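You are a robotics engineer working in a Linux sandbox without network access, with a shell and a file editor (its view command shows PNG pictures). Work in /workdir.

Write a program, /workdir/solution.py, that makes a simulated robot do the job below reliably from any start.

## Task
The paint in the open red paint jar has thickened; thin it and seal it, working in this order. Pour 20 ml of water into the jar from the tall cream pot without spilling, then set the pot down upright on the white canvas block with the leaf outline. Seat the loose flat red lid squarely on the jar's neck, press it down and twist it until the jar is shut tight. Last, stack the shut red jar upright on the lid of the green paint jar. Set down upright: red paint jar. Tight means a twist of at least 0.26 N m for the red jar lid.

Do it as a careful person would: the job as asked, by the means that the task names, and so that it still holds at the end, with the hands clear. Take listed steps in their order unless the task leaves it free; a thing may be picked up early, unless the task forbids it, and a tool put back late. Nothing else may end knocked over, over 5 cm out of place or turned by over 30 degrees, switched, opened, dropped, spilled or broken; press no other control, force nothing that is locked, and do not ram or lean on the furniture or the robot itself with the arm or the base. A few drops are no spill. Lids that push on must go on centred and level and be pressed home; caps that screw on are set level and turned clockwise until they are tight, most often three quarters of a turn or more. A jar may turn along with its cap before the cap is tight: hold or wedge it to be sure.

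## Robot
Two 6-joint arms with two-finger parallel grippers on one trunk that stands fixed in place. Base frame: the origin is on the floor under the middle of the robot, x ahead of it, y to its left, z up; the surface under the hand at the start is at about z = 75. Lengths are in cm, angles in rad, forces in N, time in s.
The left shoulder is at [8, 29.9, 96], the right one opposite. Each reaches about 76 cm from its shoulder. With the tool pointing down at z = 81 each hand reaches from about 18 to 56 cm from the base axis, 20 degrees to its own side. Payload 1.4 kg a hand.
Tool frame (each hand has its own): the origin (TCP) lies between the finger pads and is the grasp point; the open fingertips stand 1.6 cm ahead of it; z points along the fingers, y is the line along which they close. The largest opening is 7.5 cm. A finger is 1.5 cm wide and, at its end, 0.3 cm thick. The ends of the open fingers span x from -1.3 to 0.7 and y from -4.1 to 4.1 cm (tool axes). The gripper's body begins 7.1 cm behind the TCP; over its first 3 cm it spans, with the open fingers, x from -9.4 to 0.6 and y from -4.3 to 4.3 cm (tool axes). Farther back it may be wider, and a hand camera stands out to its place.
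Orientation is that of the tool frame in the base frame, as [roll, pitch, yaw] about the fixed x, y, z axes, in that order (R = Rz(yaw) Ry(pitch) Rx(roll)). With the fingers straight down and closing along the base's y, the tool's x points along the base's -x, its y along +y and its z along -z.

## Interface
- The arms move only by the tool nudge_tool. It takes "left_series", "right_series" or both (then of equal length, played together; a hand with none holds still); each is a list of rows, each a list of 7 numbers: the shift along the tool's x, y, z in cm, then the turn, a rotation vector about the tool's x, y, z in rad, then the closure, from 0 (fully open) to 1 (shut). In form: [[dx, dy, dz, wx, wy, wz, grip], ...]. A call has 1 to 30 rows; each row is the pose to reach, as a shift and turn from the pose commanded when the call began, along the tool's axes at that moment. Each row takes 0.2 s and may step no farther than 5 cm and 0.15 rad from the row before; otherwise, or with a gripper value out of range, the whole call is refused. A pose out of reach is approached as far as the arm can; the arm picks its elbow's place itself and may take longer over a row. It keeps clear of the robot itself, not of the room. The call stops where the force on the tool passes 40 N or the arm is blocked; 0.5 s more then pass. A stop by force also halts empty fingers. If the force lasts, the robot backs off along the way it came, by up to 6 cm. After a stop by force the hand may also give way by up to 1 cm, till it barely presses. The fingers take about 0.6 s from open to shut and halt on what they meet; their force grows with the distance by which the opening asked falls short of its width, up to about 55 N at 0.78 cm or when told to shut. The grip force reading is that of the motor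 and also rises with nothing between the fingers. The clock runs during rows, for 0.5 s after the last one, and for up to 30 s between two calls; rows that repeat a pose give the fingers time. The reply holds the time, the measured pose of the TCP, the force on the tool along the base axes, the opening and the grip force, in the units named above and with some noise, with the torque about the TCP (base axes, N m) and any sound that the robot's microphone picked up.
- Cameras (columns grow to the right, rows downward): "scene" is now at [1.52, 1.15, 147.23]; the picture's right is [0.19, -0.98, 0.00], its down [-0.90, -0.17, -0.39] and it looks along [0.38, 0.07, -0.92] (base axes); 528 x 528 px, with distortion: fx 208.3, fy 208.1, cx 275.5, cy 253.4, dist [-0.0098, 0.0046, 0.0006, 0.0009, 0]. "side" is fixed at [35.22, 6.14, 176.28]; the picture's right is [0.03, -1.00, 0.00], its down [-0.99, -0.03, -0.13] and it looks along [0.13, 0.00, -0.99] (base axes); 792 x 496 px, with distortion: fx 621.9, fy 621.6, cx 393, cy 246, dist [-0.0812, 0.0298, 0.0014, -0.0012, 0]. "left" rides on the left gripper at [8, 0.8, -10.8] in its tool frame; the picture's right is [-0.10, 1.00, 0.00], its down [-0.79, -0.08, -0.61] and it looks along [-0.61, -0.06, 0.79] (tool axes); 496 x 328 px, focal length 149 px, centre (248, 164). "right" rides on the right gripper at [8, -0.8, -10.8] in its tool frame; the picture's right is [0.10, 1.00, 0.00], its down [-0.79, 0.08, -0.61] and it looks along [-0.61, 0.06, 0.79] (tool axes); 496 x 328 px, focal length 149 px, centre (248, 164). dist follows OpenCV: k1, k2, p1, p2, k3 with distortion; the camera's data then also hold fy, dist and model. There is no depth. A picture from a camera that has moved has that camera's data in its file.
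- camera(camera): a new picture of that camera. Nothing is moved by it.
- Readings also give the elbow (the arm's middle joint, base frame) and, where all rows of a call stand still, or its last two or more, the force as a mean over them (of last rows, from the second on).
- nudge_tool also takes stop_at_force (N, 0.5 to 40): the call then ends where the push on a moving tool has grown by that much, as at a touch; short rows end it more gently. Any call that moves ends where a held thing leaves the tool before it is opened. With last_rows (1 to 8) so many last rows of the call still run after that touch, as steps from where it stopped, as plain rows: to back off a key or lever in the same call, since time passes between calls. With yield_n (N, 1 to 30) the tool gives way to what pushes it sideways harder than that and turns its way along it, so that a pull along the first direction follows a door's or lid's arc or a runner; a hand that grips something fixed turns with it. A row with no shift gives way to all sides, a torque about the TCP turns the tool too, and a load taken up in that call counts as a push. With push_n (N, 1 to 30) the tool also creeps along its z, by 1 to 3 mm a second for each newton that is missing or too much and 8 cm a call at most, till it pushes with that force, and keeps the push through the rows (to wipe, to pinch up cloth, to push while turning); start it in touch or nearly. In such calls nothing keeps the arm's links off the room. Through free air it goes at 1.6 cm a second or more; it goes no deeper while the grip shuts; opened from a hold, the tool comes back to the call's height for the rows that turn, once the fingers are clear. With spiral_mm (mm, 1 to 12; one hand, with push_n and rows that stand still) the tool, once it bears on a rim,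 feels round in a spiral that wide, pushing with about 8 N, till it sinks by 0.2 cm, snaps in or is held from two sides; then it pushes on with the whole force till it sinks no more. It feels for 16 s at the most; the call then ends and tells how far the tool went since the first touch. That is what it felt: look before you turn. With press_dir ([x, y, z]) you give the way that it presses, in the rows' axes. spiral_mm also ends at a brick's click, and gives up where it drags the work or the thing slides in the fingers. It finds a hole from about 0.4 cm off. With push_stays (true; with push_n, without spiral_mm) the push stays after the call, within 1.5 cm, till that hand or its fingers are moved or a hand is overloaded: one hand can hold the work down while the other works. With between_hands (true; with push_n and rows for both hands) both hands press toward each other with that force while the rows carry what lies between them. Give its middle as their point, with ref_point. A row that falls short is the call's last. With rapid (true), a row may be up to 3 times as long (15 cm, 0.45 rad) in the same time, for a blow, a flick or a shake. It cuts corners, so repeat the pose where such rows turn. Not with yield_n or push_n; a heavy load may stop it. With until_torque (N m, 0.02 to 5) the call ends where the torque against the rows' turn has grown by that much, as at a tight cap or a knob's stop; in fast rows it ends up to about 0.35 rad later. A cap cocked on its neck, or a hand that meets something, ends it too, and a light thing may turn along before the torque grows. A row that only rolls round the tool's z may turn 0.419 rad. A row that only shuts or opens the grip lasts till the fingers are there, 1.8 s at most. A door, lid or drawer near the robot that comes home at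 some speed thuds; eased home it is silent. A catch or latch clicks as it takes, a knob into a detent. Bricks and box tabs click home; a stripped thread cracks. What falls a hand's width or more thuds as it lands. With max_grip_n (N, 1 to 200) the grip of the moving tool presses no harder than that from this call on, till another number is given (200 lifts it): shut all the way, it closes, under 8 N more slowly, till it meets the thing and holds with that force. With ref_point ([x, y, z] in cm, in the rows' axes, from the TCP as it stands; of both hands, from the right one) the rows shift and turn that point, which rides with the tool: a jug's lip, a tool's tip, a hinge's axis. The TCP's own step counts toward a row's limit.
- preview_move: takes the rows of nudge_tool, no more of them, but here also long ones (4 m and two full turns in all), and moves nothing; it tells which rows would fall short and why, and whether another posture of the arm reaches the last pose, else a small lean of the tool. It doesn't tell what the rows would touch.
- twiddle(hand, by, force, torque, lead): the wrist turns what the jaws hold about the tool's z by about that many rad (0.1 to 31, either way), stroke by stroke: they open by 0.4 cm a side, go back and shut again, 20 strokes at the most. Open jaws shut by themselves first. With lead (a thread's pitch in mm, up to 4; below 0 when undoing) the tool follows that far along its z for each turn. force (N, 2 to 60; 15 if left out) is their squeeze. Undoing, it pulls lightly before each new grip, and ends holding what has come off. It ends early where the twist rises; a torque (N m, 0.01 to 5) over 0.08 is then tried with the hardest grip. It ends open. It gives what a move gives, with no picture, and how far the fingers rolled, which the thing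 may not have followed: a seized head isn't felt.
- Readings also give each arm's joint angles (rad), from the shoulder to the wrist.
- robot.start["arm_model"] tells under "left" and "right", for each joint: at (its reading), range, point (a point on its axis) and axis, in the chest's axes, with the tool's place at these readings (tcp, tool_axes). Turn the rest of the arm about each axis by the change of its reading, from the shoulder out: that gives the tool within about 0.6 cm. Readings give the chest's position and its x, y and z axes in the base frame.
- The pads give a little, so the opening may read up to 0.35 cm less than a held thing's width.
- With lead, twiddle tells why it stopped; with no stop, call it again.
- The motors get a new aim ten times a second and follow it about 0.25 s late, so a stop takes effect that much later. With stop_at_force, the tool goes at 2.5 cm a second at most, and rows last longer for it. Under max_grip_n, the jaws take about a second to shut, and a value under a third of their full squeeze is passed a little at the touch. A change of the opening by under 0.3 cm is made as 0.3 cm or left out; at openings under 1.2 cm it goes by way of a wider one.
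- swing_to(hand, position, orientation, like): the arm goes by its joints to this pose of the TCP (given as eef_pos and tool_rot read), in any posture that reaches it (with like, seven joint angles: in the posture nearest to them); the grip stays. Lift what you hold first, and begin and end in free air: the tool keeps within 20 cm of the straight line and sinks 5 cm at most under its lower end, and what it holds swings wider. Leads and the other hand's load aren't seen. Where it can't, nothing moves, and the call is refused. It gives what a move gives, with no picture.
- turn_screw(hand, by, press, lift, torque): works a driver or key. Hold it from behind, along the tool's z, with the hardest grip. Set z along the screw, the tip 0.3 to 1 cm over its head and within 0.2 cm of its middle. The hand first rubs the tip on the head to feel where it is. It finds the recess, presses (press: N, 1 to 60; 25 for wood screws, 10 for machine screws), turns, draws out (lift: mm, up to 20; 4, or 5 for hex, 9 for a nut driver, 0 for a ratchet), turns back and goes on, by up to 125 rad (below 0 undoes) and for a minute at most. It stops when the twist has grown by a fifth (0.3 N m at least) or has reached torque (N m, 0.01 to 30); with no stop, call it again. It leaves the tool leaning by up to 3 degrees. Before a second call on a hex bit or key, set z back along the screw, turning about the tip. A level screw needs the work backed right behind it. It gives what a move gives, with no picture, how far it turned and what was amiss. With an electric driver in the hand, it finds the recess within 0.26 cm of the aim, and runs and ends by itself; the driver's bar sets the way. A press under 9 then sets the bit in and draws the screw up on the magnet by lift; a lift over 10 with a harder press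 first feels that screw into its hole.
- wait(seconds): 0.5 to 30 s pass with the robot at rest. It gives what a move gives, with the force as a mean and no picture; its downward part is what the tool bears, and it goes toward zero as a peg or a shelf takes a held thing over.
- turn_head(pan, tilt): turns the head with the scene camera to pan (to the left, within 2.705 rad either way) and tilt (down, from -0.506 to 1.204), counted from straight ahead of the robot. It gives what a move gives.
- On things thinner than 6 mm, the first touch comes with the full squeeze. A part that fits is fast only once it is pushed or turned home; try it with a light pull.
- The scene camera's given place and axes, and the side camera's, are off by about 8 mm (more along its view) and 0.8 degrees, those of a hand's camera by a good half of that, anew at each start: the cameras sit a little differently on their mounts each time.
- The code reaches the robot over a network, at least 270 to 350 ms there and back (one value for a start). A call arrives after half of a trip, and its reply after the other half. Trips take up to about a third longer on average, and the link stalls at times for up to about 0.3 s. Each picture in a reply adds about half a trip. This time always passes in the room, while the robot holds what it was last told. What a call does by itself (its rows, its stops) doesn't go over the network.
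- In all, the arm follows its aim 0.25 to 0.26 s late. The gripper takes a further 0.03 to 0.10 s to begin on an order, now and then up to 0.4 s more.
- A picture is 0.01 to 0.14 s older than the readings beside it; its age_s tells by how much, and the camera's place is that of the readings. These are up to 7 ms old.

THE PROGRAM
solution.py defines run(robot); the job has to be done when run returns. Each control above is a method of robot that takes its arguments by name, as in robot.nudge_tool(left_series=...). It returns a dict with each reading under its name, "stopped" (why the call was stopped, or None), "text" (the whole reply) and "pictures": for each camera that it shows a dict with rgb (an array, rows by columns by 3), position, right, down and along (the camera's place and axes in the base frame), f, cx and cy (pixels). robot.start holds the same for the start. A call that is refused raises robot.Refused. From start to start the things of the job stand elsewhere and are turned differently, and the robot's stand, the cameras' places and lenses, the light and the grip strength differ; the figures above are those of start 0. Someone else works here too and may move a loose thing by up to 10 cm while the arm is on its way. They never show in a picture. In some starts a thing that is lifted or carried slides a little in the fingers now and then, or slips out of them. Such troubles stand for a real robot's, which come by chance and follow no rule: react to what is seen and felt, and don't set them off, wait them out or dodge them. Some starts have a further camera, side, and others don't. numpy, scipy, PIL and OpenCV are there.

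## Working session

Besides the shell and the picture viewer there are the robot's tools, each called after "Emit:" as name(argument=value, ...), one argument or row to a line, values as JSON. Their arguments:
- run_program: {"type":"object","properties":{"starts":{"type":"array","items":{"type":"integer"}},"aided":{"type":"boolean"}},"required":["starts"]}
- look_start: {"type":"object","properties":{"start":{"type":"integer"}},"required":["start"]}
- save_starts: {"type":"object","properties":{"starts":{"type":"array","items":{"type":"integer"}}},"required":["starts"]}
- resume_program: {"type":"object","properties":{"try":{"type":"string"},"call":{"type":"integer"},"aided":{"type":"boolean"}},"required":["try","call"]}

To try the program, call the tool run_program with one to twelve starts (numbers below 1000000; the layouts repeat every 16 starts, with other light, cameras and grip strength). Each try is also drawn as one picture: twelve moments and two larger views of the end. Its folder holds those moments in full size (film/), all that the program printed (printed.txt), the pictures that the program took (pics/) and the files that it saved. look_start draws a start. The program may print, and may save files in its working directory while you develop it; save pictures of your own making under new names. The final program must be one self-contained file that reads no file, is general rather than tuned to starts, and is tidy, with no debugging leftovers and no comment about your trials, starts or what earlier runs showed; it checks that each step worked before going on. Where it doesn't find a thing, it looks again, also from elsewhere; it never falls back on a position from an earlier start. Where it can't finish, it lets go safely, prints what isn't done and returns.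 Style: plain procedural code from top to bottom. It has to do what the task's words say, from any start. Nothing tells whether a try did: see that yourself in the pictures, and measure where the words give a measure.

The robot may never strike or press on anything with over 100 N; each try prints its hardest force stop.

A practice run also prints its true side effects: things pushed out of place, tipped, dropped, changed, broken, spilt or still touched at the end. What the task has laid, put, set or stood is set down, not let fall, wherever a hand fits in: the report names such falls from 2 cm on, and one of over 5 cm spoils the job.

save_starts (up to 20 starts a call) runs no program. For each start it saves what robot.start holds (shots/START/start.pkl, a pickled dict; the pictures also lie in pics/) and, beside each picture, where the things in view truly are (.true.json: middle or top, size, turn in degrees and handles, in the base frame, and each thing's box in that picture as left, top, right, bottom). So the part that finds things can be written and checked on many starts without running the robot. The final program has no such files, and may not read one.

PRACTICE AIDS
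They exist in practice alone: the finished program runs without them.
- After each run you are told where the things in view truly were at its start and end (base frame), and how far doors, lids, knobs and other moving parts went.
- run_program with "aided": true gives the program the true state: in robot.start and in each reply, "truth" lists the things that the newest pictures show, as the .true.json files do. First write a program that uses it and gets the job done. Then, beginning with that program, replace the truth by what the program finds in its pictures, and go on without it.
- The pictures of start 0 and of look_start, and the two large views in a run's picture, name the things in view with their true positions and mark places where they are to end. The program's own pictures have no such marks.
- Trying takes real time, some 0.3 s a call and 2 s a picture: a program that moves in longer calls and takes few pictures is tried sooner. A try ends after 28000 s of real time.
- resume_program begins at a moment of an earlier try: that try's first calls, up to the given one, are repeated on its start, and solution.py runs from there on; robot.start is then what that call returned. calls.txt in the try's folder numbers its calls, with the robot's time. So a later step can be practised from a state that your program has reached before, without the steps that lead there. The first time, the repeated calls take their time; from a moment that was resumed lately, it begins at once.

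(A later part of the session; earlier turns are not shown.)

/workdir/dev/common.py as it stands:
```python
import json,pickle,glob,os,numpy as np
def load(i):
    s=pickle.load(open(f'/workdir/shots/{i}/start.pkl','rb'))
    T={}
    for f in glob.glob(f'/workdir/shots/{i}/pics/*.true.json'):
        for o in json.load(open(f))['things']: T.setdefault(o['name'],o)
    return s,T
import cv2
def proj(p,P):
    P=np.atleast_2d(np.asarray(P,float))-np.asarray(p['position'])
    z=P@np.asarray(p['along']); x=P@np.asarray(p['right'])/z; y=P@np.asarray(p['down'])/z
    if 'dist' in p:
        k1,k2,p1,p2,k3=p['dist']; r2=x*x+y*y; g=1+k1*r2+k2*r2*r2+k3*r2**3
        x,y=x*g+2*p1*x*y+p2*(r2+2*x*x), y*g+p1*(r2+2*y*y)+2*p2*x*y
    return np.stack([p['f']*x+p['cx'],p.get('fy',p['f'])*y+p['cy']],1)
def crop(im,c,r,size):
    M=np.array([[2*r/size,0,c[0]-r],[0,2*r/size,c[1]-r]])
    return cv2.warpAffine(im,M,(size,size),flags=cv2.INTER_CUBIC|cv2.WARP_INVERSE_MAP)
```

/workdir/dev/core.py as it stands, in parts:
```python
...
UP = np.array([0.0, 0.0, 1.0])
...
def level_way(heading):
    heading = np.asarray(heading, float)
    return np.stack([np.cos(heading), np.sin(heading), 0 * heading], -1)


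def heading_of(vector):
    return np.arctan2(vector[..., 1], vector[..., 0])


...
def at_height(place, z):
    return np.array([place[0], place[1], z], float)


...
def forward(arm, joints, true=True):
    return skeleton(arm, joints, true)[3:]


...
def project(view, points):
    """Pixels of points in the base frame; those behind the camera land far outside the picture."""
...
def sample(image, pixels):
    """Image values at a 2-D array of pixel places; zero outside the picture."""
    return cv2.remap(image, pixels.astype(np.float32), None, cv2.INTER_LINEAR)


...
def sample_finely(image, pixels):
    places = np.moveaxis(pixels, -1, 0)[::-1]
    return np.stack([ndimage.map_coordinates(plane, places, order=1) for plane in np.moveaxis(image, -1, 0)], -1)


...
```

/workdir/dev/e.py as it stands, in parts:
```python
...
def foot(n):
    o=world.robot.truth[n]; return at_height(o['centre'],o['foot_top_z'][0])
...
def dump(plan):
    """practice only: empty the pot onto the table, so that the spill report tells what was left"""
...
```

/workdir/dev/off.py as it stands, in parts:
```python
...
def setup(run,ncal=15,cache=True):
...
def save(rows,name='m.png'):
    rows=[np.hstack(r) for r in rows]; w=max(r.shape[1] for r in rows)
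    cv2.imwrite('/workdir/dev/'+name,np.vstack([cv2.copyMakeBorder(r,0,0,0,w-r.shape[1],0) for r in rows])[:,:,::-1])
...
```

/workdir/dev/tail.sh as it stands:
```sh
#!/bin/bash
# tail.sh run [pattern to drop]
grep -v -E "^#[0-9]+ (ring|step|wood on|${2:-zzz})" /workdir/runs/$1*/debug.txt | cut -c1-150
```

```bash
cd /workdir/dev; ./tail.sh 060_start501 | head -60; echo; ./tail.sh 060_start517 | head -120
```

```text
#46 calibration: 91 pairs of pictures agree within 0.51 px
#53 sight leaf canvas [ 49.03 -25.95  75.  ] moved [-0.64 -0.62  0.  ] score 0.98
#53 canvas wood 0.00 blank 1.00 marks 922 round 0.25
#57 sight red jar [46.65 13.59 75.  ] moved [0.32 0.26 0.  ] score 0.53
#60 sight red jar [46.65 13.79 75.  ] moved [-0.   0.2  0. ] score 0.54
#60 plan right p0.55 [38  4 75] False h 2.27 sw 0.4 side 2.97 bare 0.13
#64 sight red jar [46.63 13.71 75.  ] moved [-0.02 -0.08  0.  ] score 0.40
#82 set down red jar: [-0.29 -0.03  0.   -0.   -0.01]
#88 sight red jar [38.02  4.28 75.  ] moved [0.02 0.28 0.  ] score 0.60
#91 sight red jar [37.94  4.34 75.  ] moved [-0.08  0.06  0.  ] score 0.53
#91 plan right p0.55 [37.94  4.34 75.  ] True h 2.27 sw 0.4 side 3.22 bare -3.14
#95 sight red jar [37.88  4.48 75.  ] moved [-0.06  0.14  0.  ] score 0.48
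#99 sight pot [ 43.3 -10.   75. ] moved [ 0.12 -0.1   0.  ] score 0.94
#107 pot drop -0.40 score 0.08 other 0.03
#109 pot drop 0.44 score 0.06 other 0.06
#109 the pot has slid by 0.8 cm between the fingers
#115 set down pot: [-0.8  -0.38 -0.84  0.01  0.04]
#117 nothing took the weight of the pot
#121 set down pot: [-0.54 -0.29 -0.84  0.    0.03]
#123 nothing took the weight of the pot
#126 the right hand can't get a look at the leaf canvas
#132 set down pot: [-0.9  -0.36 -0.91 -0.    0.03]
#134 nothing took the weight of the pot
#140 set down pot: [-0.74 -0.37 -0.8  -0.    0.04]
#142 nothing took the weight of the pot
#145 the right hand can't get a look at the leaf canvas
#153 set down pot: [-0.63 -0.16 -0.89  0.    0.03]
#155 nothing took the weight of the pot
#159 set down pot: [-0.97 -0.41 -0.76  0.    0.05]
#161 nothing took the weight of the pot
#164 the right hand can't get a look at the leaf canvas
#172 set down pot: [-0.75 -0.07 -0.8   0.01  0.04]
#174 nothing took the weight of the pot
#179 set down pot: [-0.91 -0.48 -0.8   0.    0.04]
#181 nothing took the weight of the pot
#184 the right hand can't get a look at the leaf canvas
#190 set down pot: [-0.76 -0.31 -0.89  0.    0.03]
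#192 nothing took the weight of the pot
#196 set down pot: [-0.75 -0.34 -0.82  0.01  0.04]
#198 nothing took the weight of the pot
#201 the right hand can't get a look at the leaf canvas
#206 set down pot: [-0.49 -0.5  -0.69  0.01  0.01]
#215 the left hand can't get a look at the leaf canvas
#219 the left hand can't get a look at the leaf canvas
#219 not done: pouring 20 ml of water into the red jar; standing the pot on the leaf canvas; shutting the red jar tight; stacking the red jar on the g
#219 cpu 43

#46 calibration: 91 pairs of pictures agree within 0.52 px
#53 sight leaf canvas [ 49.05 -25.93  75.  ] moved [-0.28 -0.6   0.  ] score 0.97
#53 canvas wood 0.00 blank 1.00 marks 39 round 0.00
#57 sight red jar [46.63 13.59 75.  ] moved [0.3  0.26 0.  ] score 0.55
#60 sight red jar [46.65 13.77 75.  ] moved [0.02 0.18 0.  ] score 0.52
#60 plan right p0.55 [38  4 75] False h 2.27 sw 0.4 side 2.97 bare 0.13
#64 sight red jar [46.67 13.73 75.  ] moved [ 0.02 -0.04  0.  ] score 0.52
#84 set down red jar: [-0.06  0.08 -0.11  0.01 -0.  ]
#90 sight red jar [37.94  4.16 75.  ] moved [-0.06  0.16  0.  ] score 0.59
#93 sight red jar [37.98  4.32 75.  ] moved [0.04 0.16 0.  ] score 0.51
#93 plan right p0.55 [37.98  4.32 75.  ] True h 2.27 sw 0.4 side 3.22 bare -3.12
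#97 sight red jar [37.9   4.46 75.  ] moved [-0.08  0.14  0.  ] score 0.40
#101 sight pot [ 43.28 -10.02  75.  ] moved [ 0.14 -0.14  0.  ] score 0.84
#107 pot drop -0.32 score 0.04 other 0.04
#109 pot drop -0.12 score 0.07 other 0.07
#116 pot drop -0.36 score 0.20 other 0.06
#119 (7.4/2.3) #119 level 1.77 poured 0.0
#121 gap 0.64 #122 gap 0.03 #123 gap -0.16 #124 gap -0.20 #125 gap -0.27 #126 gap -0.41 #127 gap -0.43 #128 gap -0.45 #130 tilt 1.200 is 1.199 #131 (6
#133 tilt 1.220 is 1.221 #134 (5.4/1.4) #134 level 1.77 poured 0.0
#136 tilt 1.240 is 1.242 #137 (5.5/1.3) #137 level 1.76 poured -0.1
#139 tilt 1.260 is 1.261 #140 (5.4/1.3) #140 level 1.76 poured -0.2
#142 tilt 1.280 is 1.279 #143 (5.3/1.2) #143 level 1.76 poured -0.2
#145 tilt 1.300 is 1.296 #146 (4.9/1.2) #146 level 1.76 poured -0.0
#148 tilt 1.320 is 1.312 #149 (5.1/1.3) #149 level 1.76 poured -0.1
#151 tilt 1.340 is 1.333 #152 (4.8/1.8) #152 level 1.76 poured 0.0
#154 tilt 1.360 is 1.356 #155 (5.3/1.3) #155 level 1.76 poured -0.1
#157 tilt 1.380 is 1.380 #158 (4.9/1.3) #158 level 1.77 poured 0.1
#160 tilt 1.400 is 1.394 #161 (4.4/1.3) #161 level 1.77 poured 0.1
#163 tilt 1.420 is 1.416 #164 (4.9/1.2) #164 level 1.77 poured 0.1
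#166 tilt 1.440 is 1.442 #167 (4.8/1.2) #167 level 1.77 poured 0.2
#169 tilt 1.460 is 1.457 #170 (4.5/1.4) #170 level 1.76 poured 0.0
#172 tilt 1.480 is 1.473 #173 (5.1/1.4) #173 level 1.76 poured -0.0
#175 tilt 1.500 is 1.499 #176 (4.4/1.2) #176 level 1.74 poured -0.4
#178 tilt 1.520 is 1.515 #179 (3.9/1.3) #179 level 1.71 poured -1.3
#181 tilt 1.540 is 1.534 #182 (4.7/1.6) #182 level 1.73 poured -0.6
#184 tilt 1.560 is 1.555 #185 (4.4/1.3) #185 level 1.72 poured -0.9
#187 tilt 1.580 is 1.582 #188 (4.0/1.2) #188 level 1.71 poured -1.1
#190 tilt 1.600 is 1.596 #191 (2.8/2.1) #191 level 1.88 poured 2.9
#193 tilt 1.620 is 1.624 #194 (8.5/0.9) #194 level 2.15 poured 9.5
#196 tilt 1.640 is 1.638 #197 (8.6/0.3) #197 level 2.24 poured 11.6
#198 no more water comes from the pot
#199   [199] left hand out of reach, approached as far as the arm can : row 3 (row 3: the arm would meet the robot's body; short by 0.7 cm and 0.0 rad
#199 the left arm fell short
#206 set down pot: [ 0.33  0.07  0.48 -0.   -0.01]
#216 sight leaf canvas [ 49.05 -25.97  75.  ] moved [-0.28 -0.64  0.  ] score 0.97
#216 canvas wood 0.00 blank 1.00 marks 14 round 0.00
#220 sight red jar [37.58  4.51 75.  ] moved [0.58 0.18 0.  ] score 0.55
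#223 sight red jar [37.64  4.67 75.  ] moved [0.06 0.16 0.  ] score 0.45
#223 plan right p0.55 [37.64  4.67 75.  ] True h 2.27 sw 0.4 side 3.22 bare -3.08
#227 sight red jar [37.6   4.85 75.  ] moved [-0.04  0.18  0.  ] score 0.41
#231 sight pot [44.41 -9.53 75.  ] moved [ 0.16 -0.14  0.  ] score 0.86
#238 pot drop -0.32 score 0.05 other 0.01
#240 pot drop -0.12 score 0.06 other 0.03
#248 pot drop -0.20 score 0.17 other 0.07
#251 (7.4/2.2) #251 level 2.37 poured 14.7
#254 gap 0.79 #255 gap 0.50 #256 gap 0.19 #257 gap 0.07 #258 gap 0.03 #259 gap 0.03 #260 gap 0.03 #261 gap 0.04 #263 tilt 1.190 is 1.189 #264 (5.9/1.6
#266 tilt 1.200 is 1.193 #267 (5.7/1.4) #267 level 2.32 poured 13.5
#269 tilt 1.210 is 1.206 #270 (6.4/1.3) #270 level 2.34 poured 14.0
#272 tilt 1.220 is 1.217 #273 (5.3/1.6) #273 level 2.35 poured 14.3
#275 tilt 1.230 is 1.224 #276 (6.0/1.2) #276 level 2.34 poured 13.9
#278 tilt 1.240 is 1.236 #279 (5.7/1.5) #279 level 2.33 poured 13.9
#281 tilt 1.250 is 1.244 #282 (5.9/1.3) #282 level 2.33 poured 13.7
#284 tilt 1.260 is 1.255 #285 (5.6/1.4) #285 level 2.34 poured 14.2
#287 tilt 1.270 is 1.267 #288 (4.8/1.4) #288 level 2.35 poured 14.2
#290 tilt 1.280 is 1.276 #291 (5.7/1.1) #291 level 2.34 poured 14.0
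#293 tilt 1.290 is 1.288 #294 (4.9/1.6) #294 level 2.35 poured 14.4
#296 tilt 1.300 is 1.295 #297 (4.9/1.5) #297 level 2.35 poured 14.3
#299 tilt 1.310 is 1.305 #300 (5.8/1.3) #300 level 2.34 poured 14.1
#302 tilt 1.320 is 1.320 #303 (5.2/1.4) #303 level 2.33 poured 13.7
#305 tilt 1.330 is 1.324 #306 (5.4/1.3) #306 level 2.34 poured 14.0
#308 tilt 1.340 is 1.338 #309 (5.1/1.5) #309 level 2.33 poured 13.8
#311 tilt 1.350 is 1.350 #312 (5.6/1.6) #312 level 2.33 poured 13.9
#314 tilt 1.360 is 1.359 #315 (5.2/1.4) #315 level 2.33 poured 13.8
#317 tilt 1.370 is 1.367 #318 (5.0/1.3) #318 level 2.33 poured 13.8
#320 tilt 1.380 is 1.379 #321 (5.1/1.3) #321 level 2.33 poured 13.9
#323 tilt 1.390 is 1.393 #324 (5.0/1.2) #324 level 2.33 poured 13.7
#326 tilt 1.400 is 1.393 #327 (4.7/1.3) #327 level 2.33 poured 13.8
#329 tilt 1.410 is 1.404 #330 (5.2/1.0) #330 level 2.32 poured 13.6
#332 tilt 1.420 is 1.414 #333 (5.0/1.2) #333 level 2.34 poured 14.0
#335 tilt 1.430 is 1.430 #336 (5.3/1.4) #336 level 2.33 poured 13.8
#338 tilt 1.440 is 1.440 #339 (5.9/0.9) #339 level 2.42 poured 15.9
#341 tilt 1.445 is 1.440 #342 (5.8/1.0) #342 level 2.45 poured 16.6
#344 tilt 1.450 is 1.449 #345 (5.3/0.9) #345 level 2.44 poured 16.5
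#347 tilt 1.455 is 1.449 #348 (5.9/1.0) #348 level 2.44 poured 16.5
#350 tilt 1.460 is 1.453 #351 (4.5/1.0) #351 level 2.58 poured 19.8
#353 (5.1/0.9) #353 level 2.56 poured 19.5
#354 poured 19 ml
#364 set down pot: [ 0.42  0.18  0.76  0.01 -0.03]
#370 sight pot [ 51.01 -25.33  76.25] moved [ 1.96  0.64 -0.35] score 0.89
#370 pot on canvas at [-1.93 -0.74  1.6 ]
#375 sight red lid [46.93  4.85 75.  ] moved [-0.22  0.1   0.  ] score 0.84
#392 sight red jar [37.44  4.47 75.  ] moved [-0.16 -0.38  0.  ] score 0.33
#392 lid in hand [ 0.06 -0.    2.01] [ 0.06 -0.04  2.01] 0.76
#398 touch [-0.13  0.09 -0.2 ]
#399 mouth [0.2  0.16 0.  ] off [0.24 0.88 6.  ] 0.25
#405 touch [-0.2   0.2  -0.68]
#408 twisted: [-0.46  0.51 -0.07  0.02 -0.  ] T [-0.07 -0.06  0.09] F [ 2.8 -1.1  6.2]
#409 meeting [46.43 13.9  84.  ] [46.43 13.9  85.7   0.7   0.1 ]
#445 turned 1.40 twist 0.04
#474 turned 1.40 twist 0.22
#484 turned 0.14 twist 0.28
#486 turned 0.20 twist 0.35
#488 turned 0.26 twist 0.38
#490 turned 0.32 twist 0.44
#492 turned 0.38 twist 0.49
#494 turned 0.44 twist 0.55
#496 turned 0.50 twist 0.84
#498 the lid is tight: 0.84 N m read
#509 set down red jar: [ 0.12  0.11 -0.02  0.   -0.  ]
#517 sight red jar [46.46 14.56 75.  ] moved [0.46 0.56 0.  ] score 0.66
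#528 sight green jar [68.03 -3.93 75.  ] moved [ 0.54 -0.62  0.  ] score 0.58
#537 set down red jar: [-0.27  0.25 -0.43  0.01  0.02]
#543 sight red jar [67.81 -4.01 81.3 ] moved [-0.22 -0.08  0.  ] score 0.65
#543 stacked off by [-0.22 -0.08  6.3 ]
#544 done
#544 cpu 37
```

```bash
cd /workdir/dev && cat t71.py t83.py t84.py t85.py
```

```text
# show pictures at calls: t71.py run call[:thing] ...
from off import *
import sys
N={'pot':'brush pot','jar':'red paint jar','lid':'red jar lid','green':'green paint jar','canvas':'leaf canvas block'}
ims=[]
for a in sys.argv[1:]:
    if '_' in a: D,V,T=setup(a); continue
    k,_,t=a.partition(':'); v=[v for v in V if v.call==int(k)][0]
    im=v.rgb.copy()
    if t:
        o=v.truth[N[t]]; print(k,o['centre'],o['tilt'],'cam',v.position)
        im=zoom(v,at_height(o['centre'],o['foot_top_z'][1]-1),55,400)
    im=cv2.resize(im,None,fx=400/im.shape[0],fy=400/im.shape[0]) if im.shape[0]!=400 else im
    cv2.putText(im,a,(2,20),0,.6,(0,0,255),2); ims.append(im)
save([ims[i:i+3] for i in range(0,len(ims),3)])
from off import *
import sys,re
for run in sys.argv[1:]:
    D,V,T=setup(run); txt=open(f'/workdir/runs/{run}/debug.txt').read(); print(run,re.findall(r'gap (\S+)',txt))
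    M=re.findall(r'#(\d+) tilt (\S+) is (\S+).*poured (\S+)',txt)
    for k,t,i,p in M[3:16]+M[16::6]:
        v=[v for v in V if v.call==int(k)+1][0]; r=D['log'][int(k)-1]['reply']
        for a in world.arms: read_arm(a,r)
        a=max(world.arms,key=lambda a:a.opening); h=pose_of(a)[3]; T=v.truth
        P=T['brush pot']; tt=np.radians(P['tilt']); w=level_way(h); n=level_way(h+np.pi/2)
        lip=np.array(P['centre'])+5*(np.cos(tt)*UP+np.sin(tt)*w)+3.55*(np.cos(tt)*w-np.sin(tt)*UP)-at_height(T['red paint jar']['centre'],81)
        print(' ',t,i,'true %.3f'%tt,p,'ahead %.2f gap %.2f'%(lip@w,lip[2]-(lip@w+2.1)/np.tan(tt)),pose_of(a)[:3],'Fz',a.force[2],T['red paint jar']['centre'])
from off import *
import sys,re,glob
for f in sorted(sum([glob.glob(f'../runs/{a}*/debug.txt') for a in sys.argv[1:]],[])):
    run=f.split('/')[2]; D,V,T=setup(run); txt=open(f).read()
    M=re.findall(r'#(\d+) tilt (\S+) is (\S+).*poured (\S+)',txt)
    k0=int(M[0][0]); k,p=[(int(k),p) for k,p in re.findall(r'#(\d+) sight pot \[(.*?)\]',txt) if int(k)<k0][-1]; p=np.array(p.split(),float)
    v=[v for v in V if v.call==k][0]; dz=np.arange(-1,1.3,.15)
    F=[locate(v,POT,at_height(p,75+d),1.2) for d in dz]; s=np.array([x[1] for x in F]); w=np.maximum(s-s.max()+.1,0); best=w@dz/w.sum()
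    G=[]
    for k,t,i,_ in M[2:8]:
        v=[v for v in V if v.call==int(k)+1][0]; r=D['log'][int(k)-1]['reply']
        for a in world.arms: read_arm(a,r)
        a=max(world.arms,key=lambda a:a.opening); h=pose_of(a)[3]; T=v.truth
        P=T['brush pot']; tt=np.radians(P['tilt']); w=level_way(h); n=level_way(h+np.pi/2)
        lip=np.array(P['centre'])+5*(np.cos(tt)*UP+np.sin(tt)*w)+3.55*(np.cos(tt)*w-np.sin(tt)*UP)-at_height(T['red paint jar']['centre'],81)
        G.append((lip@w,lip@n,tt-float(i)))
    print(run,a.name[0],'dz %.2f (%.2f) used %.1f'%(best,s.max(),p[2]-75),'gap',re.findall(r'gap (\S+)',txt)[-1],'ahead,aside,pivot',np.mean(G,0),'drops',[d for kk,d in re.findall(r'#(\d+) pot drop (\S+)',txt) if int(kk)<k0][-3:],re.findall(r'plan \S+ (p\S+) .* h (\S+)',txt)[-1])
import sys,re,glob
for f in sorted(sum([glob.glob(f'../runs/{a}*/debug.txt') for a in sys.argv[1:]],[])):
    o=[]; txt=open(f).read()
    for l in txt.splitlines():
        m=re.search(r'early (\S+)',l)
        if m: o.append('end '+m[1]); continue
        m=re.search(r'level \S+ poured (\S+)',l); t=re.search(r'tilt (\S+) is (\S+)',l)
        if m and abs(float(m[1]))>0.9: o.append((f'{t[1][2:]}:' if t else '=')+m[1])
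    print(f.split('/')[2][9:],'gap',re.findall(r'gap (\S+)',txt)[-1],'base',re.findall(r'level (\S+) poured',txt)[0],*o,'| touches',txt.count('touch'))
```

```bash
cd /workdir/dev && python3 t85.py 060; python3 t84.py 060_start517 060_start50[3-9] 060_start49 060_start500 060_start511; python3 t83.py 060_start517 | cut -c1-150; python3 t71.py 060_start501 107 109 060_start517 107 109 116 119 176 191 197
```

```text
496 gap 0.06 base 1.88 280:1.8 300:4.5 320:7.5 340:12.7 350:16.5 355:17.7 360:19.2 =19.0 | touches 15
498 gap 0.07 base 1.85 300:4.3 320:7.0 340:11.6 355:13.5 365:15.9 370:18.8 =19.0 | touches 2
499 gap 0.06 base 1.85 300:3.3 320:6.6 340:11.3 355:12.2 370:16.8 375:18.2 380:19.9 =22.3 | touches 7
500 gap -0.57 base 1.87 380:-1.1 520:2.1 540:8.0 560:14.3 570:20.5 =16.7 575:16.4 580:17.4 585:17.1 590:17.5 595:19.7 =19.9 | touches 7
calibration: 91 pairs of pictures agree within 0.60 px
060_start496 r dz 0.14 (0.85) used 0.0 gap 0.06 ahead,aside,pivot [ 0.06 -0.34 -0.01] drops ['-0.60', '-0.44', '-0.56'] ('p0.55', '2.44')
calibration: 88 pairs of pictures agree within 0.56 px
060_start498 r dz -0.01 (0.95) used 0.0 gap 0.07 ahead,aside,pivot [-0.06 -0.5   0.  ] drops ['-0.28', '-0.12', '-0.24'] ('p0.55', '2.44')
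calibration: 89 pairs of pictures agree within 0.54 px
060_start499 r dz 0.19 (0.95) used 0.3 gap 0.06 ahead,aside,pivot [ 0.22  0.01 -0.01] drops ['-0.56', '-0.60', '-0.56'] ('p0.55', '2.62')
calibration: 91 pairs of pictures agree within 0.51 px
060_start500 r dz -0.02 (0.93) used 0.0 gap -0.57 ahead,aside,pivot [-0.26 -0.15 -0.19] drops ['-0.36', '-0.16', '-0.20'] ('p0.55', '1.92')
calibration: 91 pairs of pictures agree within 0.52 px
060_start503 r dz -0.08 (0.96) used 0.0 gap 0.15 ahead,aside,pivot [-0.19  0.17 -0.02] drops ['-0.32', '-0.24', '-0.28'] ('p0.7', '1.92')
calibration: 91 pairs of pictures agree within 0.56 px
060_start504 l dz 0.22 (0.85) used 0.3 gap -0.03 ahead,aside,pivot [ 0.19 -0.3  -0.  ] drops ['-0.52', '-0.36', '-0.52'] ('p0.55', '-2.09')
calibration: 90 pairs of pictures agree within 0.57 px
060_start505 r dz 0.26 (0.90) used 0.3 gap 0.14 ahead,aside,pivot [ 0.43 -0.54 -0.11] drops ['-0.76', '-0.84', '-0.80'] ('p0.55', '2.09')
calibration: 84 pairs of pictures agree within 0.61 px
060_start506 r dz 0.07 (0.89) used 0.0 gap 0.32 ahead,aside,pivot [ 0.03  0.03 -0.01] drops ['-0.44', '-0.40', '-0.44'] ('p0.7', '2.44')
calibration: 91 pairs of pictures agree within 0.53 px
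060_start509 l dz 0.29 (0.86) used 0.3 gap 0.07 ahead,aside,pivot [ 0.33 -0.2  -0.02] drops ['-0.64', '-0.44', '-0.60'] ('p0.55', '-1.75')
calibration: 82 pairs of pictures agree within 0.56 px
060_start511 r dz 0.13 (0.96) used 0.0 gap 0.07 ahead,aside,pivot [-0.11  0.03 -0.01] drops ['-0.32', '-0.16', '-0.20'] ('p0.55', '2.44')
calibration: 91 pairs of pictures agree within 0.52 px
060_start517 r dz -0.02 (0.84) used 0.0 gap 0.04 ahead,aside,pivot [ 0.04 -0.23 -0.27] drops ['-0.32', '-0.12', '-0.36'] ('p0.55', '2.27')
060_start517 ['0.64', '0.03', '-0.16', '-0.20', '-0.27', '-0.41', '-0.43', '-0.45', '0.79', '0.50', '0.19', '0.07', '0.03', '0.03', '0.03', '0.04']
  1.260 1.261 true 0.995 -0.2 ahead -0.03 gap 0.10 [41.27  0.43 83.21] Fz -3.1 [37.5, 4.5, 78.0]
  1.280 1.279 true 1.012 -0.2 ahead 0.04 gap 0.00 [41.24  0.49 83.31] Fz -3.4 [37.5, 4.5, 78.0]
  1.300 1.296 true 1.030 -0.0 ahead 0.10 gap 0.01 [41.22  0.55 83.4 ] Fz -2.3 [37.5, 4.5, 78.0]
  1.320 1.312 true 1.047 -0.1 ahead 0.16 gap 0.02 [41.18  0.58 83.44] Fz -2.2 [37.5, 4.5, 78.0]
  1.340 1.333 true 1.065 0.0 ahead 0.01 gap 0.05 [41.22  0.6  83.47] Fz -2.4 [37.5, 4.6, 78.0]
  1.360 1.356 true 1.082 -0.1 ahead 0.06 gap 0.06 [41.17  0.66 83.55] Fz -2.4 [37.5, 4.6, 78.0]
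  1.380 1.380 true 1.117 0.1 ahead 0.11 gap 0.02 [41.11  0.71 83.67] Fz -1.6 [37.5, 4.6, 78.0]
  1.400 1.394 true 1.117 0.1 ahead 0.03 gap 0.06 [41.14  0.66 83.68] Fz -2.3 [37.5, 4.6, 78.0]
  1.420 1.416 true 1.152 0.1 ahead 0.07 gap 0.02 [41.09  0.76 83.77] Fz -2.7 [37.5, 4.6, 78.0]
  1.440 1.442 true 1.169 0.2 ahead 0.25 gap -0.01 [40.96  0.8  83.86] Fz -2.8 [37.5, 4.6, 78.0]
  1.460 1.457 true 1.187 0.0 ahead 0.23 gap 0.04 [40.93  0.84 83.91] Fz -1.1 [37.5, 4.6, 78.0]
  1.480 1.473 true 1.204 -0.0 ahead 0.20 gap -0.01 [40.93  0.85 83.95] Fz -2.2 [37.5, 4.6, 78.0]
  1.500 1.499 true 1.222 -0.4 ahead 0.25 gap 0.02 [40.89  0.99 84.06] Fz -2.1 [37.5, 4.6, 78.0]
  1.520 1.515 true 1.239 -1.3 ahead 0.22 gap -0.03 [40.91  0.99 84.08] Fz -2.3 [37.5, 4.6, 78.0]
  1.640 1.638 true 1.344 11.6 ahead 0.37 gap -0.00 [40.67  1.3  84.43] Fz -1.2 [37.5, 4.6, 78.0]
  1.240 1.236 true 1.187 13.9 ahead 0.09 gap 0.10 [41.1   0.76 83.67] Fz -2.9 [37.5, 4.7, 78.0]
  1.300 1.295 true 1.239 14.3 ahead 0.16 gap 0.19 [41.04  0.96 83.93] Fz -2.2 [37.5, 4.7, 78.0]
  1.360 1.359 true 1.274 13.8 ahead 0.16 gap 0.18 [40.94  0.93 84.06] Fz -2.7 [37.5, 4.7, 78.0]
  1.420 1.414 true 1.326 14.0 ahead 0.20 gap 0.19 [40.94  1.17 84.25] Fz -2.0 [37.5, 4.7, 78.0]
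  1.460 1.453 true 1.361 19.8 ahead 0.25 gap 0.07 [40.7   1.18 84.34] Fz -2.4 [37.5, 4.7, 78.0]
calibration: 91 pairs of pictures agree within 0.51 pxTraceback (most recent call last):
  File "/workdir/dev/t85.py", line 9, in <module>
    print(f.split('/')[2][9:],'gap',re.findall(r'gap (\S+)',txt)[-1],'base',re.findall(r'level (\S+) poured',txt)[0],*o,'| touches',txt.count('touch'))
                                    ~~~~~~~~~~~~~~~~~~~~~~~~~~~~^^^^
IndexError: list index out of range
```

View /workdir/dev/m.png

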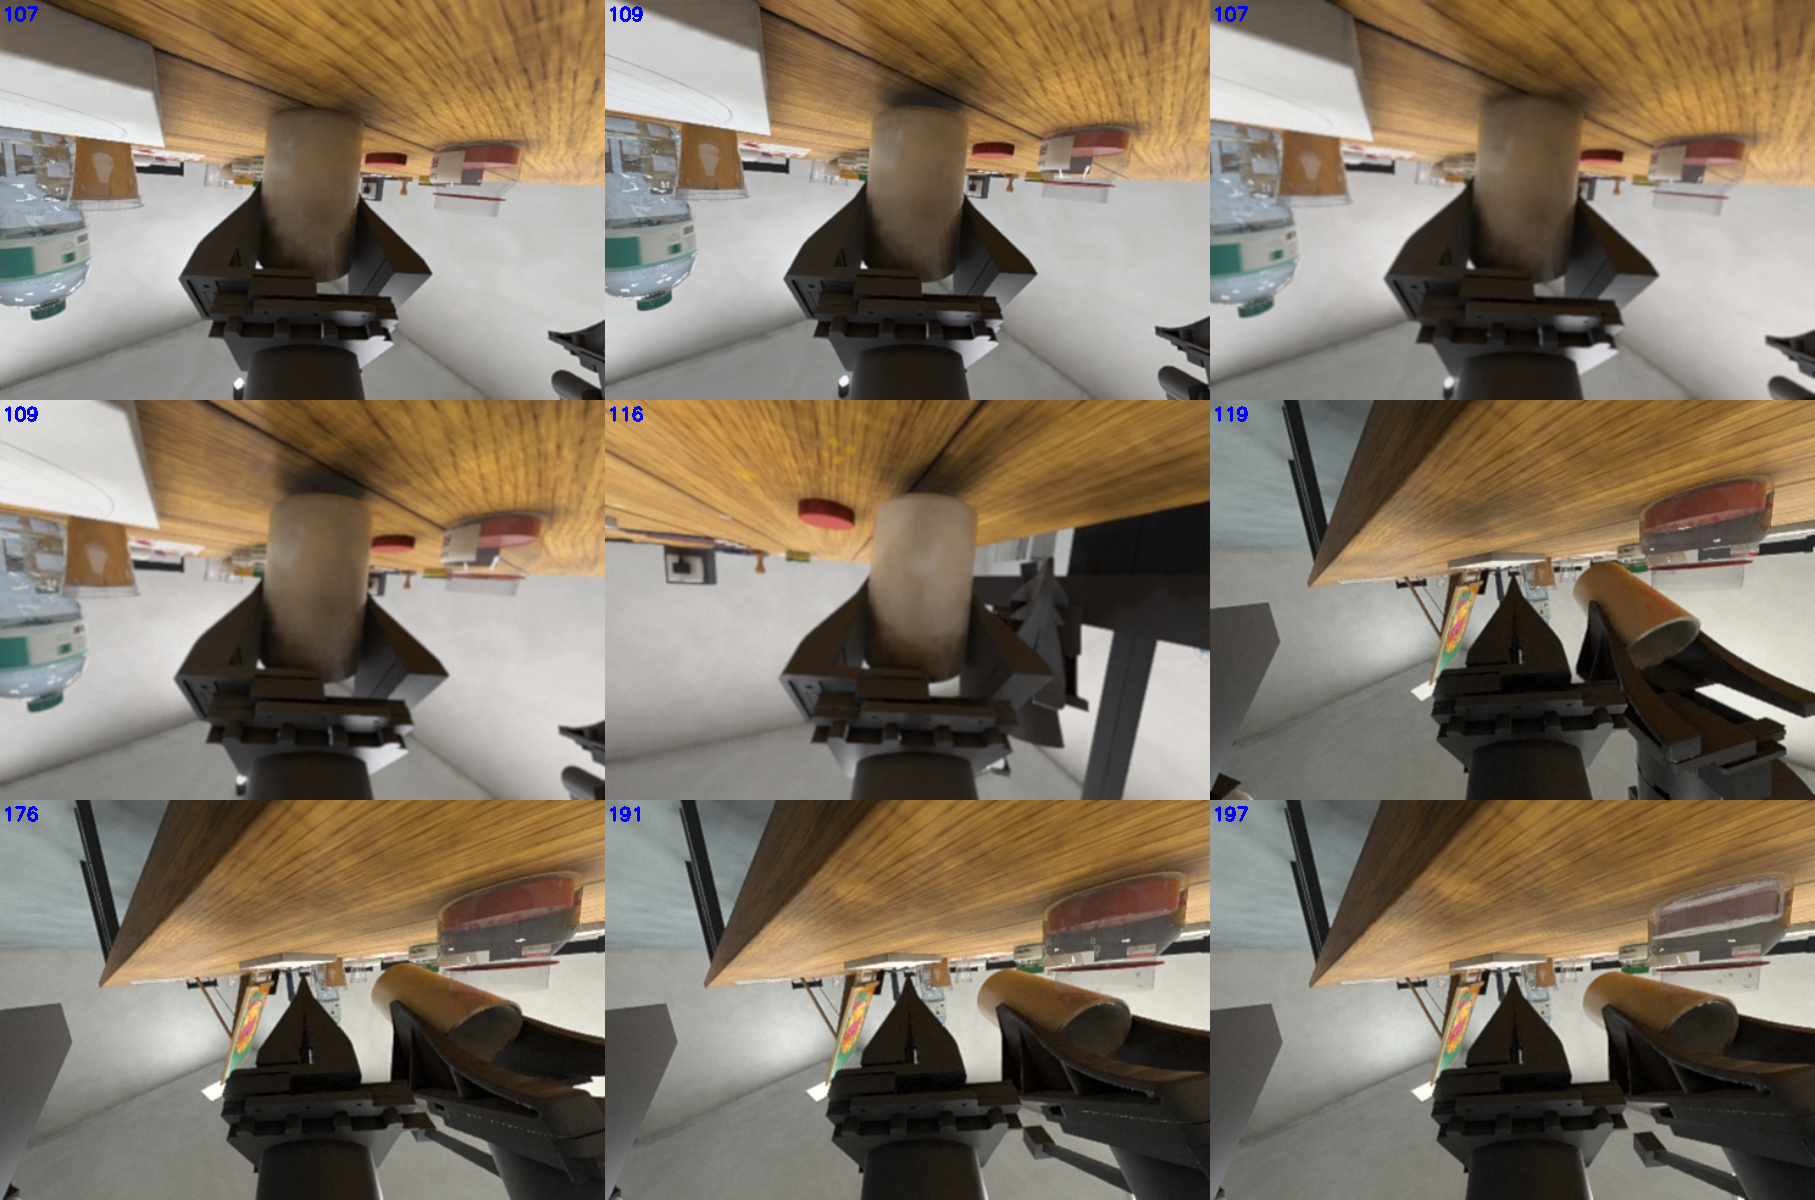

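```bash
cd /workdir/dev && grep -H "slid by\|slipped\|nothing took" ../runs/0[456]*/debug.txt | sed 's#../runs/##; s#/debug.txt##' | awk -F: '{print $1, $2}' | uniq | head -60; cat > t91.py <<'E'
# cache of all pot_drop pictures, with the true drop
from off import *
import sys,re,glob,io,contextlib
rows=[]
for f in sorted(sum([glob.glob(f'../runs/{a}*/debug.txt') for a in sys.argv[1:]],[])):
    run=f.split('/')[2]; txt=open(f).read()
    M=[(int(k),float(d),float(s)) for k,d,s in re.findall(r'#(\d+) pot drop (\S+) score (\S+)',txt)]
    if not M: continue
    S=[(int(k),np.array(p.split(),float)) for k,p in re.findall(r'#(\d+) sight pot \[(.*?)\]',txt)]
    with contextlib.redirect_stdout(io.StringIO()): D,V,T=setup(run)
    last=None
    for k,d,s in M:
        v=[v for v in V if v.call==k][0]; ks,foot=[e for e in S if e[0]<k][-1]
        p,R=forward(v.arm,v.joints); P=v.truth['brush pot']; c=(np.array(P['centre'])-p)@R
        first=ks!=last; last=ks
        if first: lf=(at_height(foot,75 if foot[2]<76 else 76.6)-p)@R*(1,0,1); c0=c
        rows.append(dict(run=run,call=k,first=first,rgb=v.rgb,position=v.position,axes=v.axes,focal=v.focal,middle=v.middle,dist=v.dist,foot=p+R@lf,slide=R@(c-c0),tilt=P['tilt'],d=d,s=s))
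pickle.dump(rows,open('cache/drops.pkl','wb'))
for r in rows:
    if r['first']: print('\n'+r['run'][:3],r['run'][9:],end=': ')
    print('%.2f(%.2f) t%.1f/%d'%(r['d'],r['s'],-r['slide'][2],r['tilt']),end='  ')
E
python3 t91.py 047 057 058 059 060
```

```text
047_start212 #68 the red jar slipped from the left hand
047_start214 #358 the red jar slipped from the left hand
057_start303 #384 the red jar slipped from the left hand
057_start305 #99 the pot has slid by 3.8 cm between the fingers
057_start305 #102 the pot slipped from the right hand
057_start305 #254 the pot has slid by 0.6 cm between the fingers
057_start309 #82 the pot has slid by 0.6 cm between the fingers
059_start403 #357 the red jar slipped from the left hand
060_start496 #119 the pot has slid by 0.5 cm between the fingers
060_start501 #109 the pot has slid by 0.8 cm between the fingers
060_start501 #117 nothing took the weight of the pot
060_start501 #123 nothing took the weight of the pot
060_start501 #134 nothing took the weight of the pot
060_start501 #142 nothing took the weight of the pot
060_start501 #155 nothing took the weight of the pot
060_start501 #161 nothing took the weight of the pot
060_start501 #174 nothing took the weight of the pot
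060_start501 #181 nothing took the weight of the pot
060_start501 #192 nothing took the weight of the pot
060_start501 #198 nothing took the weight of the pot

047 203: -0.48(0.13) t-0.0/0  -0.40(0.23) t0.2/0  -0.44(0.31) t-0.1/0  
047 205: -0.48(0.20) t-0.0/0  -0.36(0.26) t0.2/0  -0.40(0.26) t0.0/0  
047 206: -0.36(0.13) t-0.0/0  -0.16(0.17) t0.1/1  -0.36(0.22) t-0.5/1  
047 208: -0.48(0.15) t-0.0/0  -0.24(0.17) t0.2/0  -0.44(0.20) t-0.2/1  
047 209: -0.32(0.20) t-0.0/0  -0.24(0.24) t0.1/0  -0.32(0.31) t0.1/0  
047 209: -0.28(0.27) t-0.0/0  -0.24(0.25) t0.1/0  
047 210: -0.32(0.11) t-0.0/0  -0.32(0.12) t0.1/0  -0.20(0.24) t0.1/1  
047 211: -0.52(0.13) t-0.0/0  -0.40(0.12) t0.1/0  -0.48(0.22) t-0.2/1  
047 212: -0.40(0.19) t-0.0/0  -0.40(0.16) t0.1/1  -0.40(0.27) t0.0/0  
047 213: -0.32(0.07) t-0.0/0  -0.12(0.08) t0.1/1  -0.28(0.23) t-0.1/0  
047 214: -0.52(0.10) t-0.0/0  -0.52(0.12) t0.2/1  -0.52(0.10) t-0.2/1  
047 215: -0.44(0.12) t-0.0/0  -0.32(0.21) t0.1/0  -0.40(0.18) t-0.1/0  
057 300: -0.24(0.12) t-0.0/0  -0.24(0.20) t0.1/1  -0.24(0.23) t0.1/1  
057 301: -0.52(0.20) t-0.0/0  -0.52(0.18) t0.1/0  -0.48(0.24) t-0.3/0  
057 302: -0.60(0.18) t-0.0/0  -0.44(0.16) t0.1/0  -0.60(0.18) t-0.4/1  
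057 303: -0.40(0.08) t-0.0/0  -0.20(0.10) t0.1/0  -0.28(0.12) t-0.0/0  
057 304: -0.44(0.14) t-0.0/0  -0.20(0.14) t0.3/0  -0.36(0.20) t-0.2/1  
057 305: -0.32(0.19) t-0.0/0  -0.20(0.20) t0.0/0  3.48(0.04) t2.9/3  
057 305: -0.56(0.19) t-0.0/0  -0.44(0.22) t0.2/1  -0.32(0.25) t-0.3/1  
057 305: -1.00(0.24) t-0.0/0  -0.36(0.30) t0.1/0  
057 305: -0.16(0.35) t-0.0/0  -0.20(0.38) t0.1/0  
057 306: -0.40(0.09) t-0.0/0  -0.36(0.09) t0.0/1  -0.28(0.26) t-0.1/1  
057 307: -0.48(0.16) t-0.0/0  -0.28(0.11) t0.2/0  -0.56(0.26) t-0.0/1  
057 308: -0.40(0.14) t-0.0/0  -0.40(0.10) t0.1/0  -0.20(0.22) t0.1/0  
057 309: -0.44(0.11) t-0.0/0  -0.44(0.14) t0.1/0  0.12(0.10) t0.2/7  
057 309: -0.52(0.15) t-0.0/0  -0.40(0.16) t0.1/0  
057 309: -0.28(0.14) t-0.0/0  -0.24(0.21) t0.1/0  -0.28(0.28) t0.0/0  
057 310: -0.40(0.24) t-0.0/0  -0.36(0.26) t0.0/0  -0.28(0.23) t-0.1/1  
057 312: -0.44(0.27) t-0.0/0  -0.28(0.26) t0.1/0  -0.44(0.25) t-0.3/0  
058 100: -0.36(0.17) t-0.0/0  -0.40(0.09) t0.0/0  -0.40(0.22) t-0.0/1  
058 101: -0.64(0.14) t-0.0/0  -0.48(0.24) t0.2/0  -0.76(0.16) t-0.3/0  
058 102: -0.56(0.14) t-0.0/0  -0.44(0.17) t0.1/0  -0.44(0.19) t-0.1/1  
058 103: -0.32(0.07) t-0.0/0  -0.20(0.15) t0.1/0  -0.24(0.15) t-0.1/0  
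058 104: -0.56(0.23) t-0.0/0  -0.36(0.20) t0.1/0  -0.56(0.20) t-0.3/0  
058 105: -0.84(0.10) t-0.0/0  -0.68(0.12) t0.2/0  -0.84(0.12) t-0.3/0  
058 107: -0.72(0.08) t-0.0/0  -0.64(0.16) t0.1/1  -0.72(0.13) t0.1/1  
058 98: -0.48(0.10) t-0.0/0  -0.48(0.12) t0.1/0  -0.32(0.18) t-0.1/0  
059 400: -0.64(0.09) t-0.0/0  -0.52(0.09) t0.3/0  -1.40(0.10) t-0.2/1  
059 401: -1.00(0.11) t-0.0/0  -0.88(0.18) t0.2/1  -0.84(0.26) t-0.5/1  
059 401: -0.64(0.16) t-0.0/0  -0.64(0.21) t0.1/1  
059 402: -0.28(0.14) t-0.0/0  -0.12(0.15) t0.1/0  -0.20(0.19) t0.0/3  
059 403: -0.60(0.17) t-0.0/0  -0.48(0.24) t0.1/0  -0.44(0.32) t-0.0/0  
059 404: -0.36(0.14) t-0.0/0  -0.16(0.11) t0.1/0  -0.20(0.22) t-0.0/0  
059 405: -0.48(0.17) t-0.0/0  -0.24(0.23) t0.1/0  -0.48(0.21) t-0.2/0  
059 406: -0.44(0.23) t-0.0/0  -0.32(0.25) t0.1/0  -0.32(0.25) t-0.1/1  
059 411: -0.52(0.16) t-0.0/0  -0.40(0.15) t0.1/0  -0.44(0.24) t0.0/0  
059 412: -0.16(0.15) t-0.0/0  -0.08(0.22) t0.0/0  -0.08(0.25) t0.1/1  
059 413: -0.72(0.19) t-0.0/0  -0.68(0.16) t0.1/0  -0.68(0.24) t-0.4/0  
059 414: -0.68(0.15) t-0.0/0  -0.52(0.15) t0.1/0  -0.64(0.17) t-0.4/0  
059 415: -0.40(0.12) t-0.0/0  -0.40(0.12) t0.1/0  -0.40(0.17) t-0.0/0  
060 496: -0.52(0.16) t-0.0/0  -0.40(0.16) t0.2/0  -0.04(0.09) t0.2/7  
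060 496: -0.60(0.15) t-0.0/0  -0.44(0.14) t0.1/0  -0.56(0.16) t-0.3/1  
060 498: -0.28(0.17) t-0.0/0  -0.12(0.16) t0.1/0  -0.24(0.29) t-0.0/1  
060 499: -0.56(0.12) t-0.0/0  -0.60(0.13) t0.2/0  -0.56(0.24) t-0.1/0  
060 500: -0.36(0.14) t-0.0/0  -0.16(0.14) t0.1/0  -0.20(0.22) t0.0/0  
060 501: -0.40(0.08) t-0.0/0  0.44(0.06) t0.1/0  
060 503: -0.32(0.15) t-0.0/0  -0.24(0.21) t0.1/0  -0.28(0.23) t0.0/0  
060 504: -0.52(0.25) t-0.0/0  -0.36(0.23) t0.0/0  -0.52(0.19) t-0.3/1  
060 505: -0.76(0.10) t-0.0/0  -0.84(0.11) t0.2/1  -0.80(0.15) t-0.3/1  
060 506: -0.44(0.13) t-0.0/0  -0.40(0.18) t0.2/0  -0.44(0.28) t0.1/0  
060 509: -0.64(0.17) t-0.0/0  -0.44(0.20) t0.1/0  -0.60(0.23) t-0.4/0  
060 511: -0.32(0.15) t-0.0/0  -0.16(0.14) t0.1/0  -0.20(0.19) t-0.0/0  
060 517: -0.32(0.04) t-0.0/0  -0.12(0.07) t0.1/1  -0.36(0.20) t-0.1/1  
060 517: -0.32(0.05) t-0.0/0  -0.12(0.06) t0.1/1  -0.20(0.17) t-0.1/1  
```

```bash
cd /workdir/dev && cat > t92.py <<'E'
from off import *
R=[SimpleNamespace(**r) for r in pickle.load(open('cache/drops.pkl','rb'))]
ims=[]
for v in R:
    if v.s<0.115:
        ways=level_way(heading_of(v.position-v.foot)+np.linspace(-1.2,1.2,60))
        P=v.foot+3.55*ways-np.arange(-2.5,3.5,.05)[:,None,None]*UP
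        im=sample(v.rgb,project(v,P)); im=cv2.resize(np.clip(im*1.4,0,255).astype(np.uint8),(140,240))
        cv2.putText(im,f"{v.run[9:]} {v.call}",(2,14),0,.45,(255,255,255),1); y=int((v.d+2.5)/.025); im[y,:12]=(255,0,0); ims.append(im)
save([ims[i:i+11] for i in range(0,len(ims),11)])
E
python3 t92.py
```

```text
(no output)
```

View /workdir/dev/m.png

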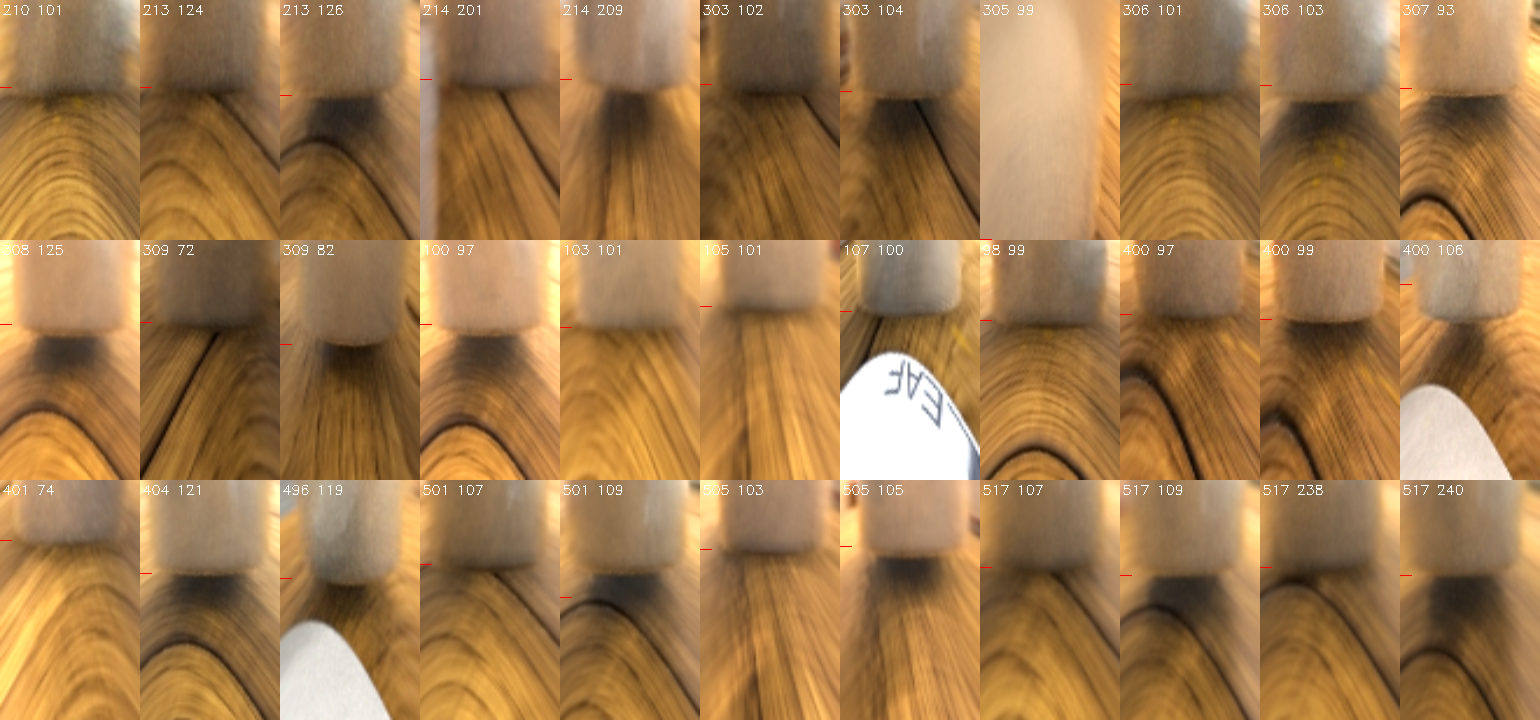

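```bash
cd /workdir/dev && cat > t93.py <<'E'
from off import *
R=[SimpleNamespace(**r) for r in pickle.load(open('cache/drops.pkl','rb'))]
def drop(v):
    drops=np.arange(-1.6,3.5,.04)
    ways=level_way(heading_of(v.position-v.foot)+np.linspace(-.6,.6,25))
    blue=sample_finely(np.log(v.rgb[...,2:]+np.float32(20)),project(v,v.foot+3.55*ways-drops[:,None,None]*UP))[...,0]
    steps=-np.percentile(ndimage.gaussian_filter1d(blue,3,axis=0,order=1),65,axis=1)*100
    n=steps.argmax()
    return drops[n],steps[n],steps[abs(drops-drops[n])>.5].max()
out=[]
for v in R:
    d,s,o=drop(v)
    if v.first: d0=d; e0=v.d
    out.append((v.run[:3]+' '+v.run[9:],v.call,v.first,d-d0,v.d-e0,s,o,-v.slide[2],v.tilt))
for o in sorted(out,key=lambda o:-o[6]/o[5])[:14]: print(*[round(float(x),2) if not isinstance(x,(str,bool,int)) else x for x in o])
print()
for o in sorted(out,key=lambda o:-abs(o[3]))[:14]: print(*[round(float(x),2) if not isinstance(x,(str,bool,int)) else x for x in o])
print(np.percentile([o[5] for o in out],[0,1,5,50]))
E
python3 t93.py
```

```text
058 98 99 True 0.0 0.0 5.18 4.19 -0.0 0
057 305 99 False 3.16 3.8 0.33 0.24 2.93 3
060 498 106 False 0.16 0.16 7.38 4.73 0.05 0
047 208 102 False 0.0 0.04 3.84 1.62 -0.22 1
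059 400 106 False 0.0 -0.76 3.69 1.5 -0.24 1
060 498 113 False 0.12 0.04 12.94 5.08 -0.02 1
059 405 79 False 0.0 0.0 3.33 1.24 -0.25 0
060 504 84 False 0.08 0.0 7.92 2.43 -0.26 1
060 498 104 True 0.0 0.0 6.25 1.82 -0.0 0
057 302 122 False 0.0 0.16 27.99 7.88 0.15 0
047 213 126 False 0.24 0.2 3.04 0.85 0.09 1
057 302 128 False 0.04 0.0 26.81 7.1 -0.4 1
058 101 86 False 0.08 -0.12 4.76 1.24 -0.27 0
057 301 83 False 0.12 0.04 4.6 1.16 -0.34 0

057 305 99 False 3.16 3.8 0.33 0.24 2.93 3
060 496 119 False 0.52 0.48 6.11 1.21 0.18 7
057 309 82 False 0.48 0.56 5.98 0.36 0.16 7
047 213 126 False 0.24 0.2 3.04 0.85 0.09 1
057 301 76 False 0.24 0.0 4.39 0.7 0.11 0
057 312 72 False 0.24 0.16 7.6 0.79 0.07 0
059 403 105 False 0.24 0.16 14.21 0.76 -0.03 0
060 517 109 False 0.24 0.2 3.75 0.52 0.08 1
047 213 133 False 0.2 0.04 6.87 0.44 -0.06 0
057 305 163 False 0.2 0.24 10.63 0.46 -0.33 1
057 309 74 False 0.2 0.0 8.45 0.31 0.13 0
058 98 108 False 0.2 0.16 9.3 0.43 -0.06 0
059 402 107 False 0.2 0.08 10.95 0.36 0.02 3
059 405 72 False 0.2 0.24 8.02 0.25 0.12 0
[0.33 1.57 3.42 5.97]
```

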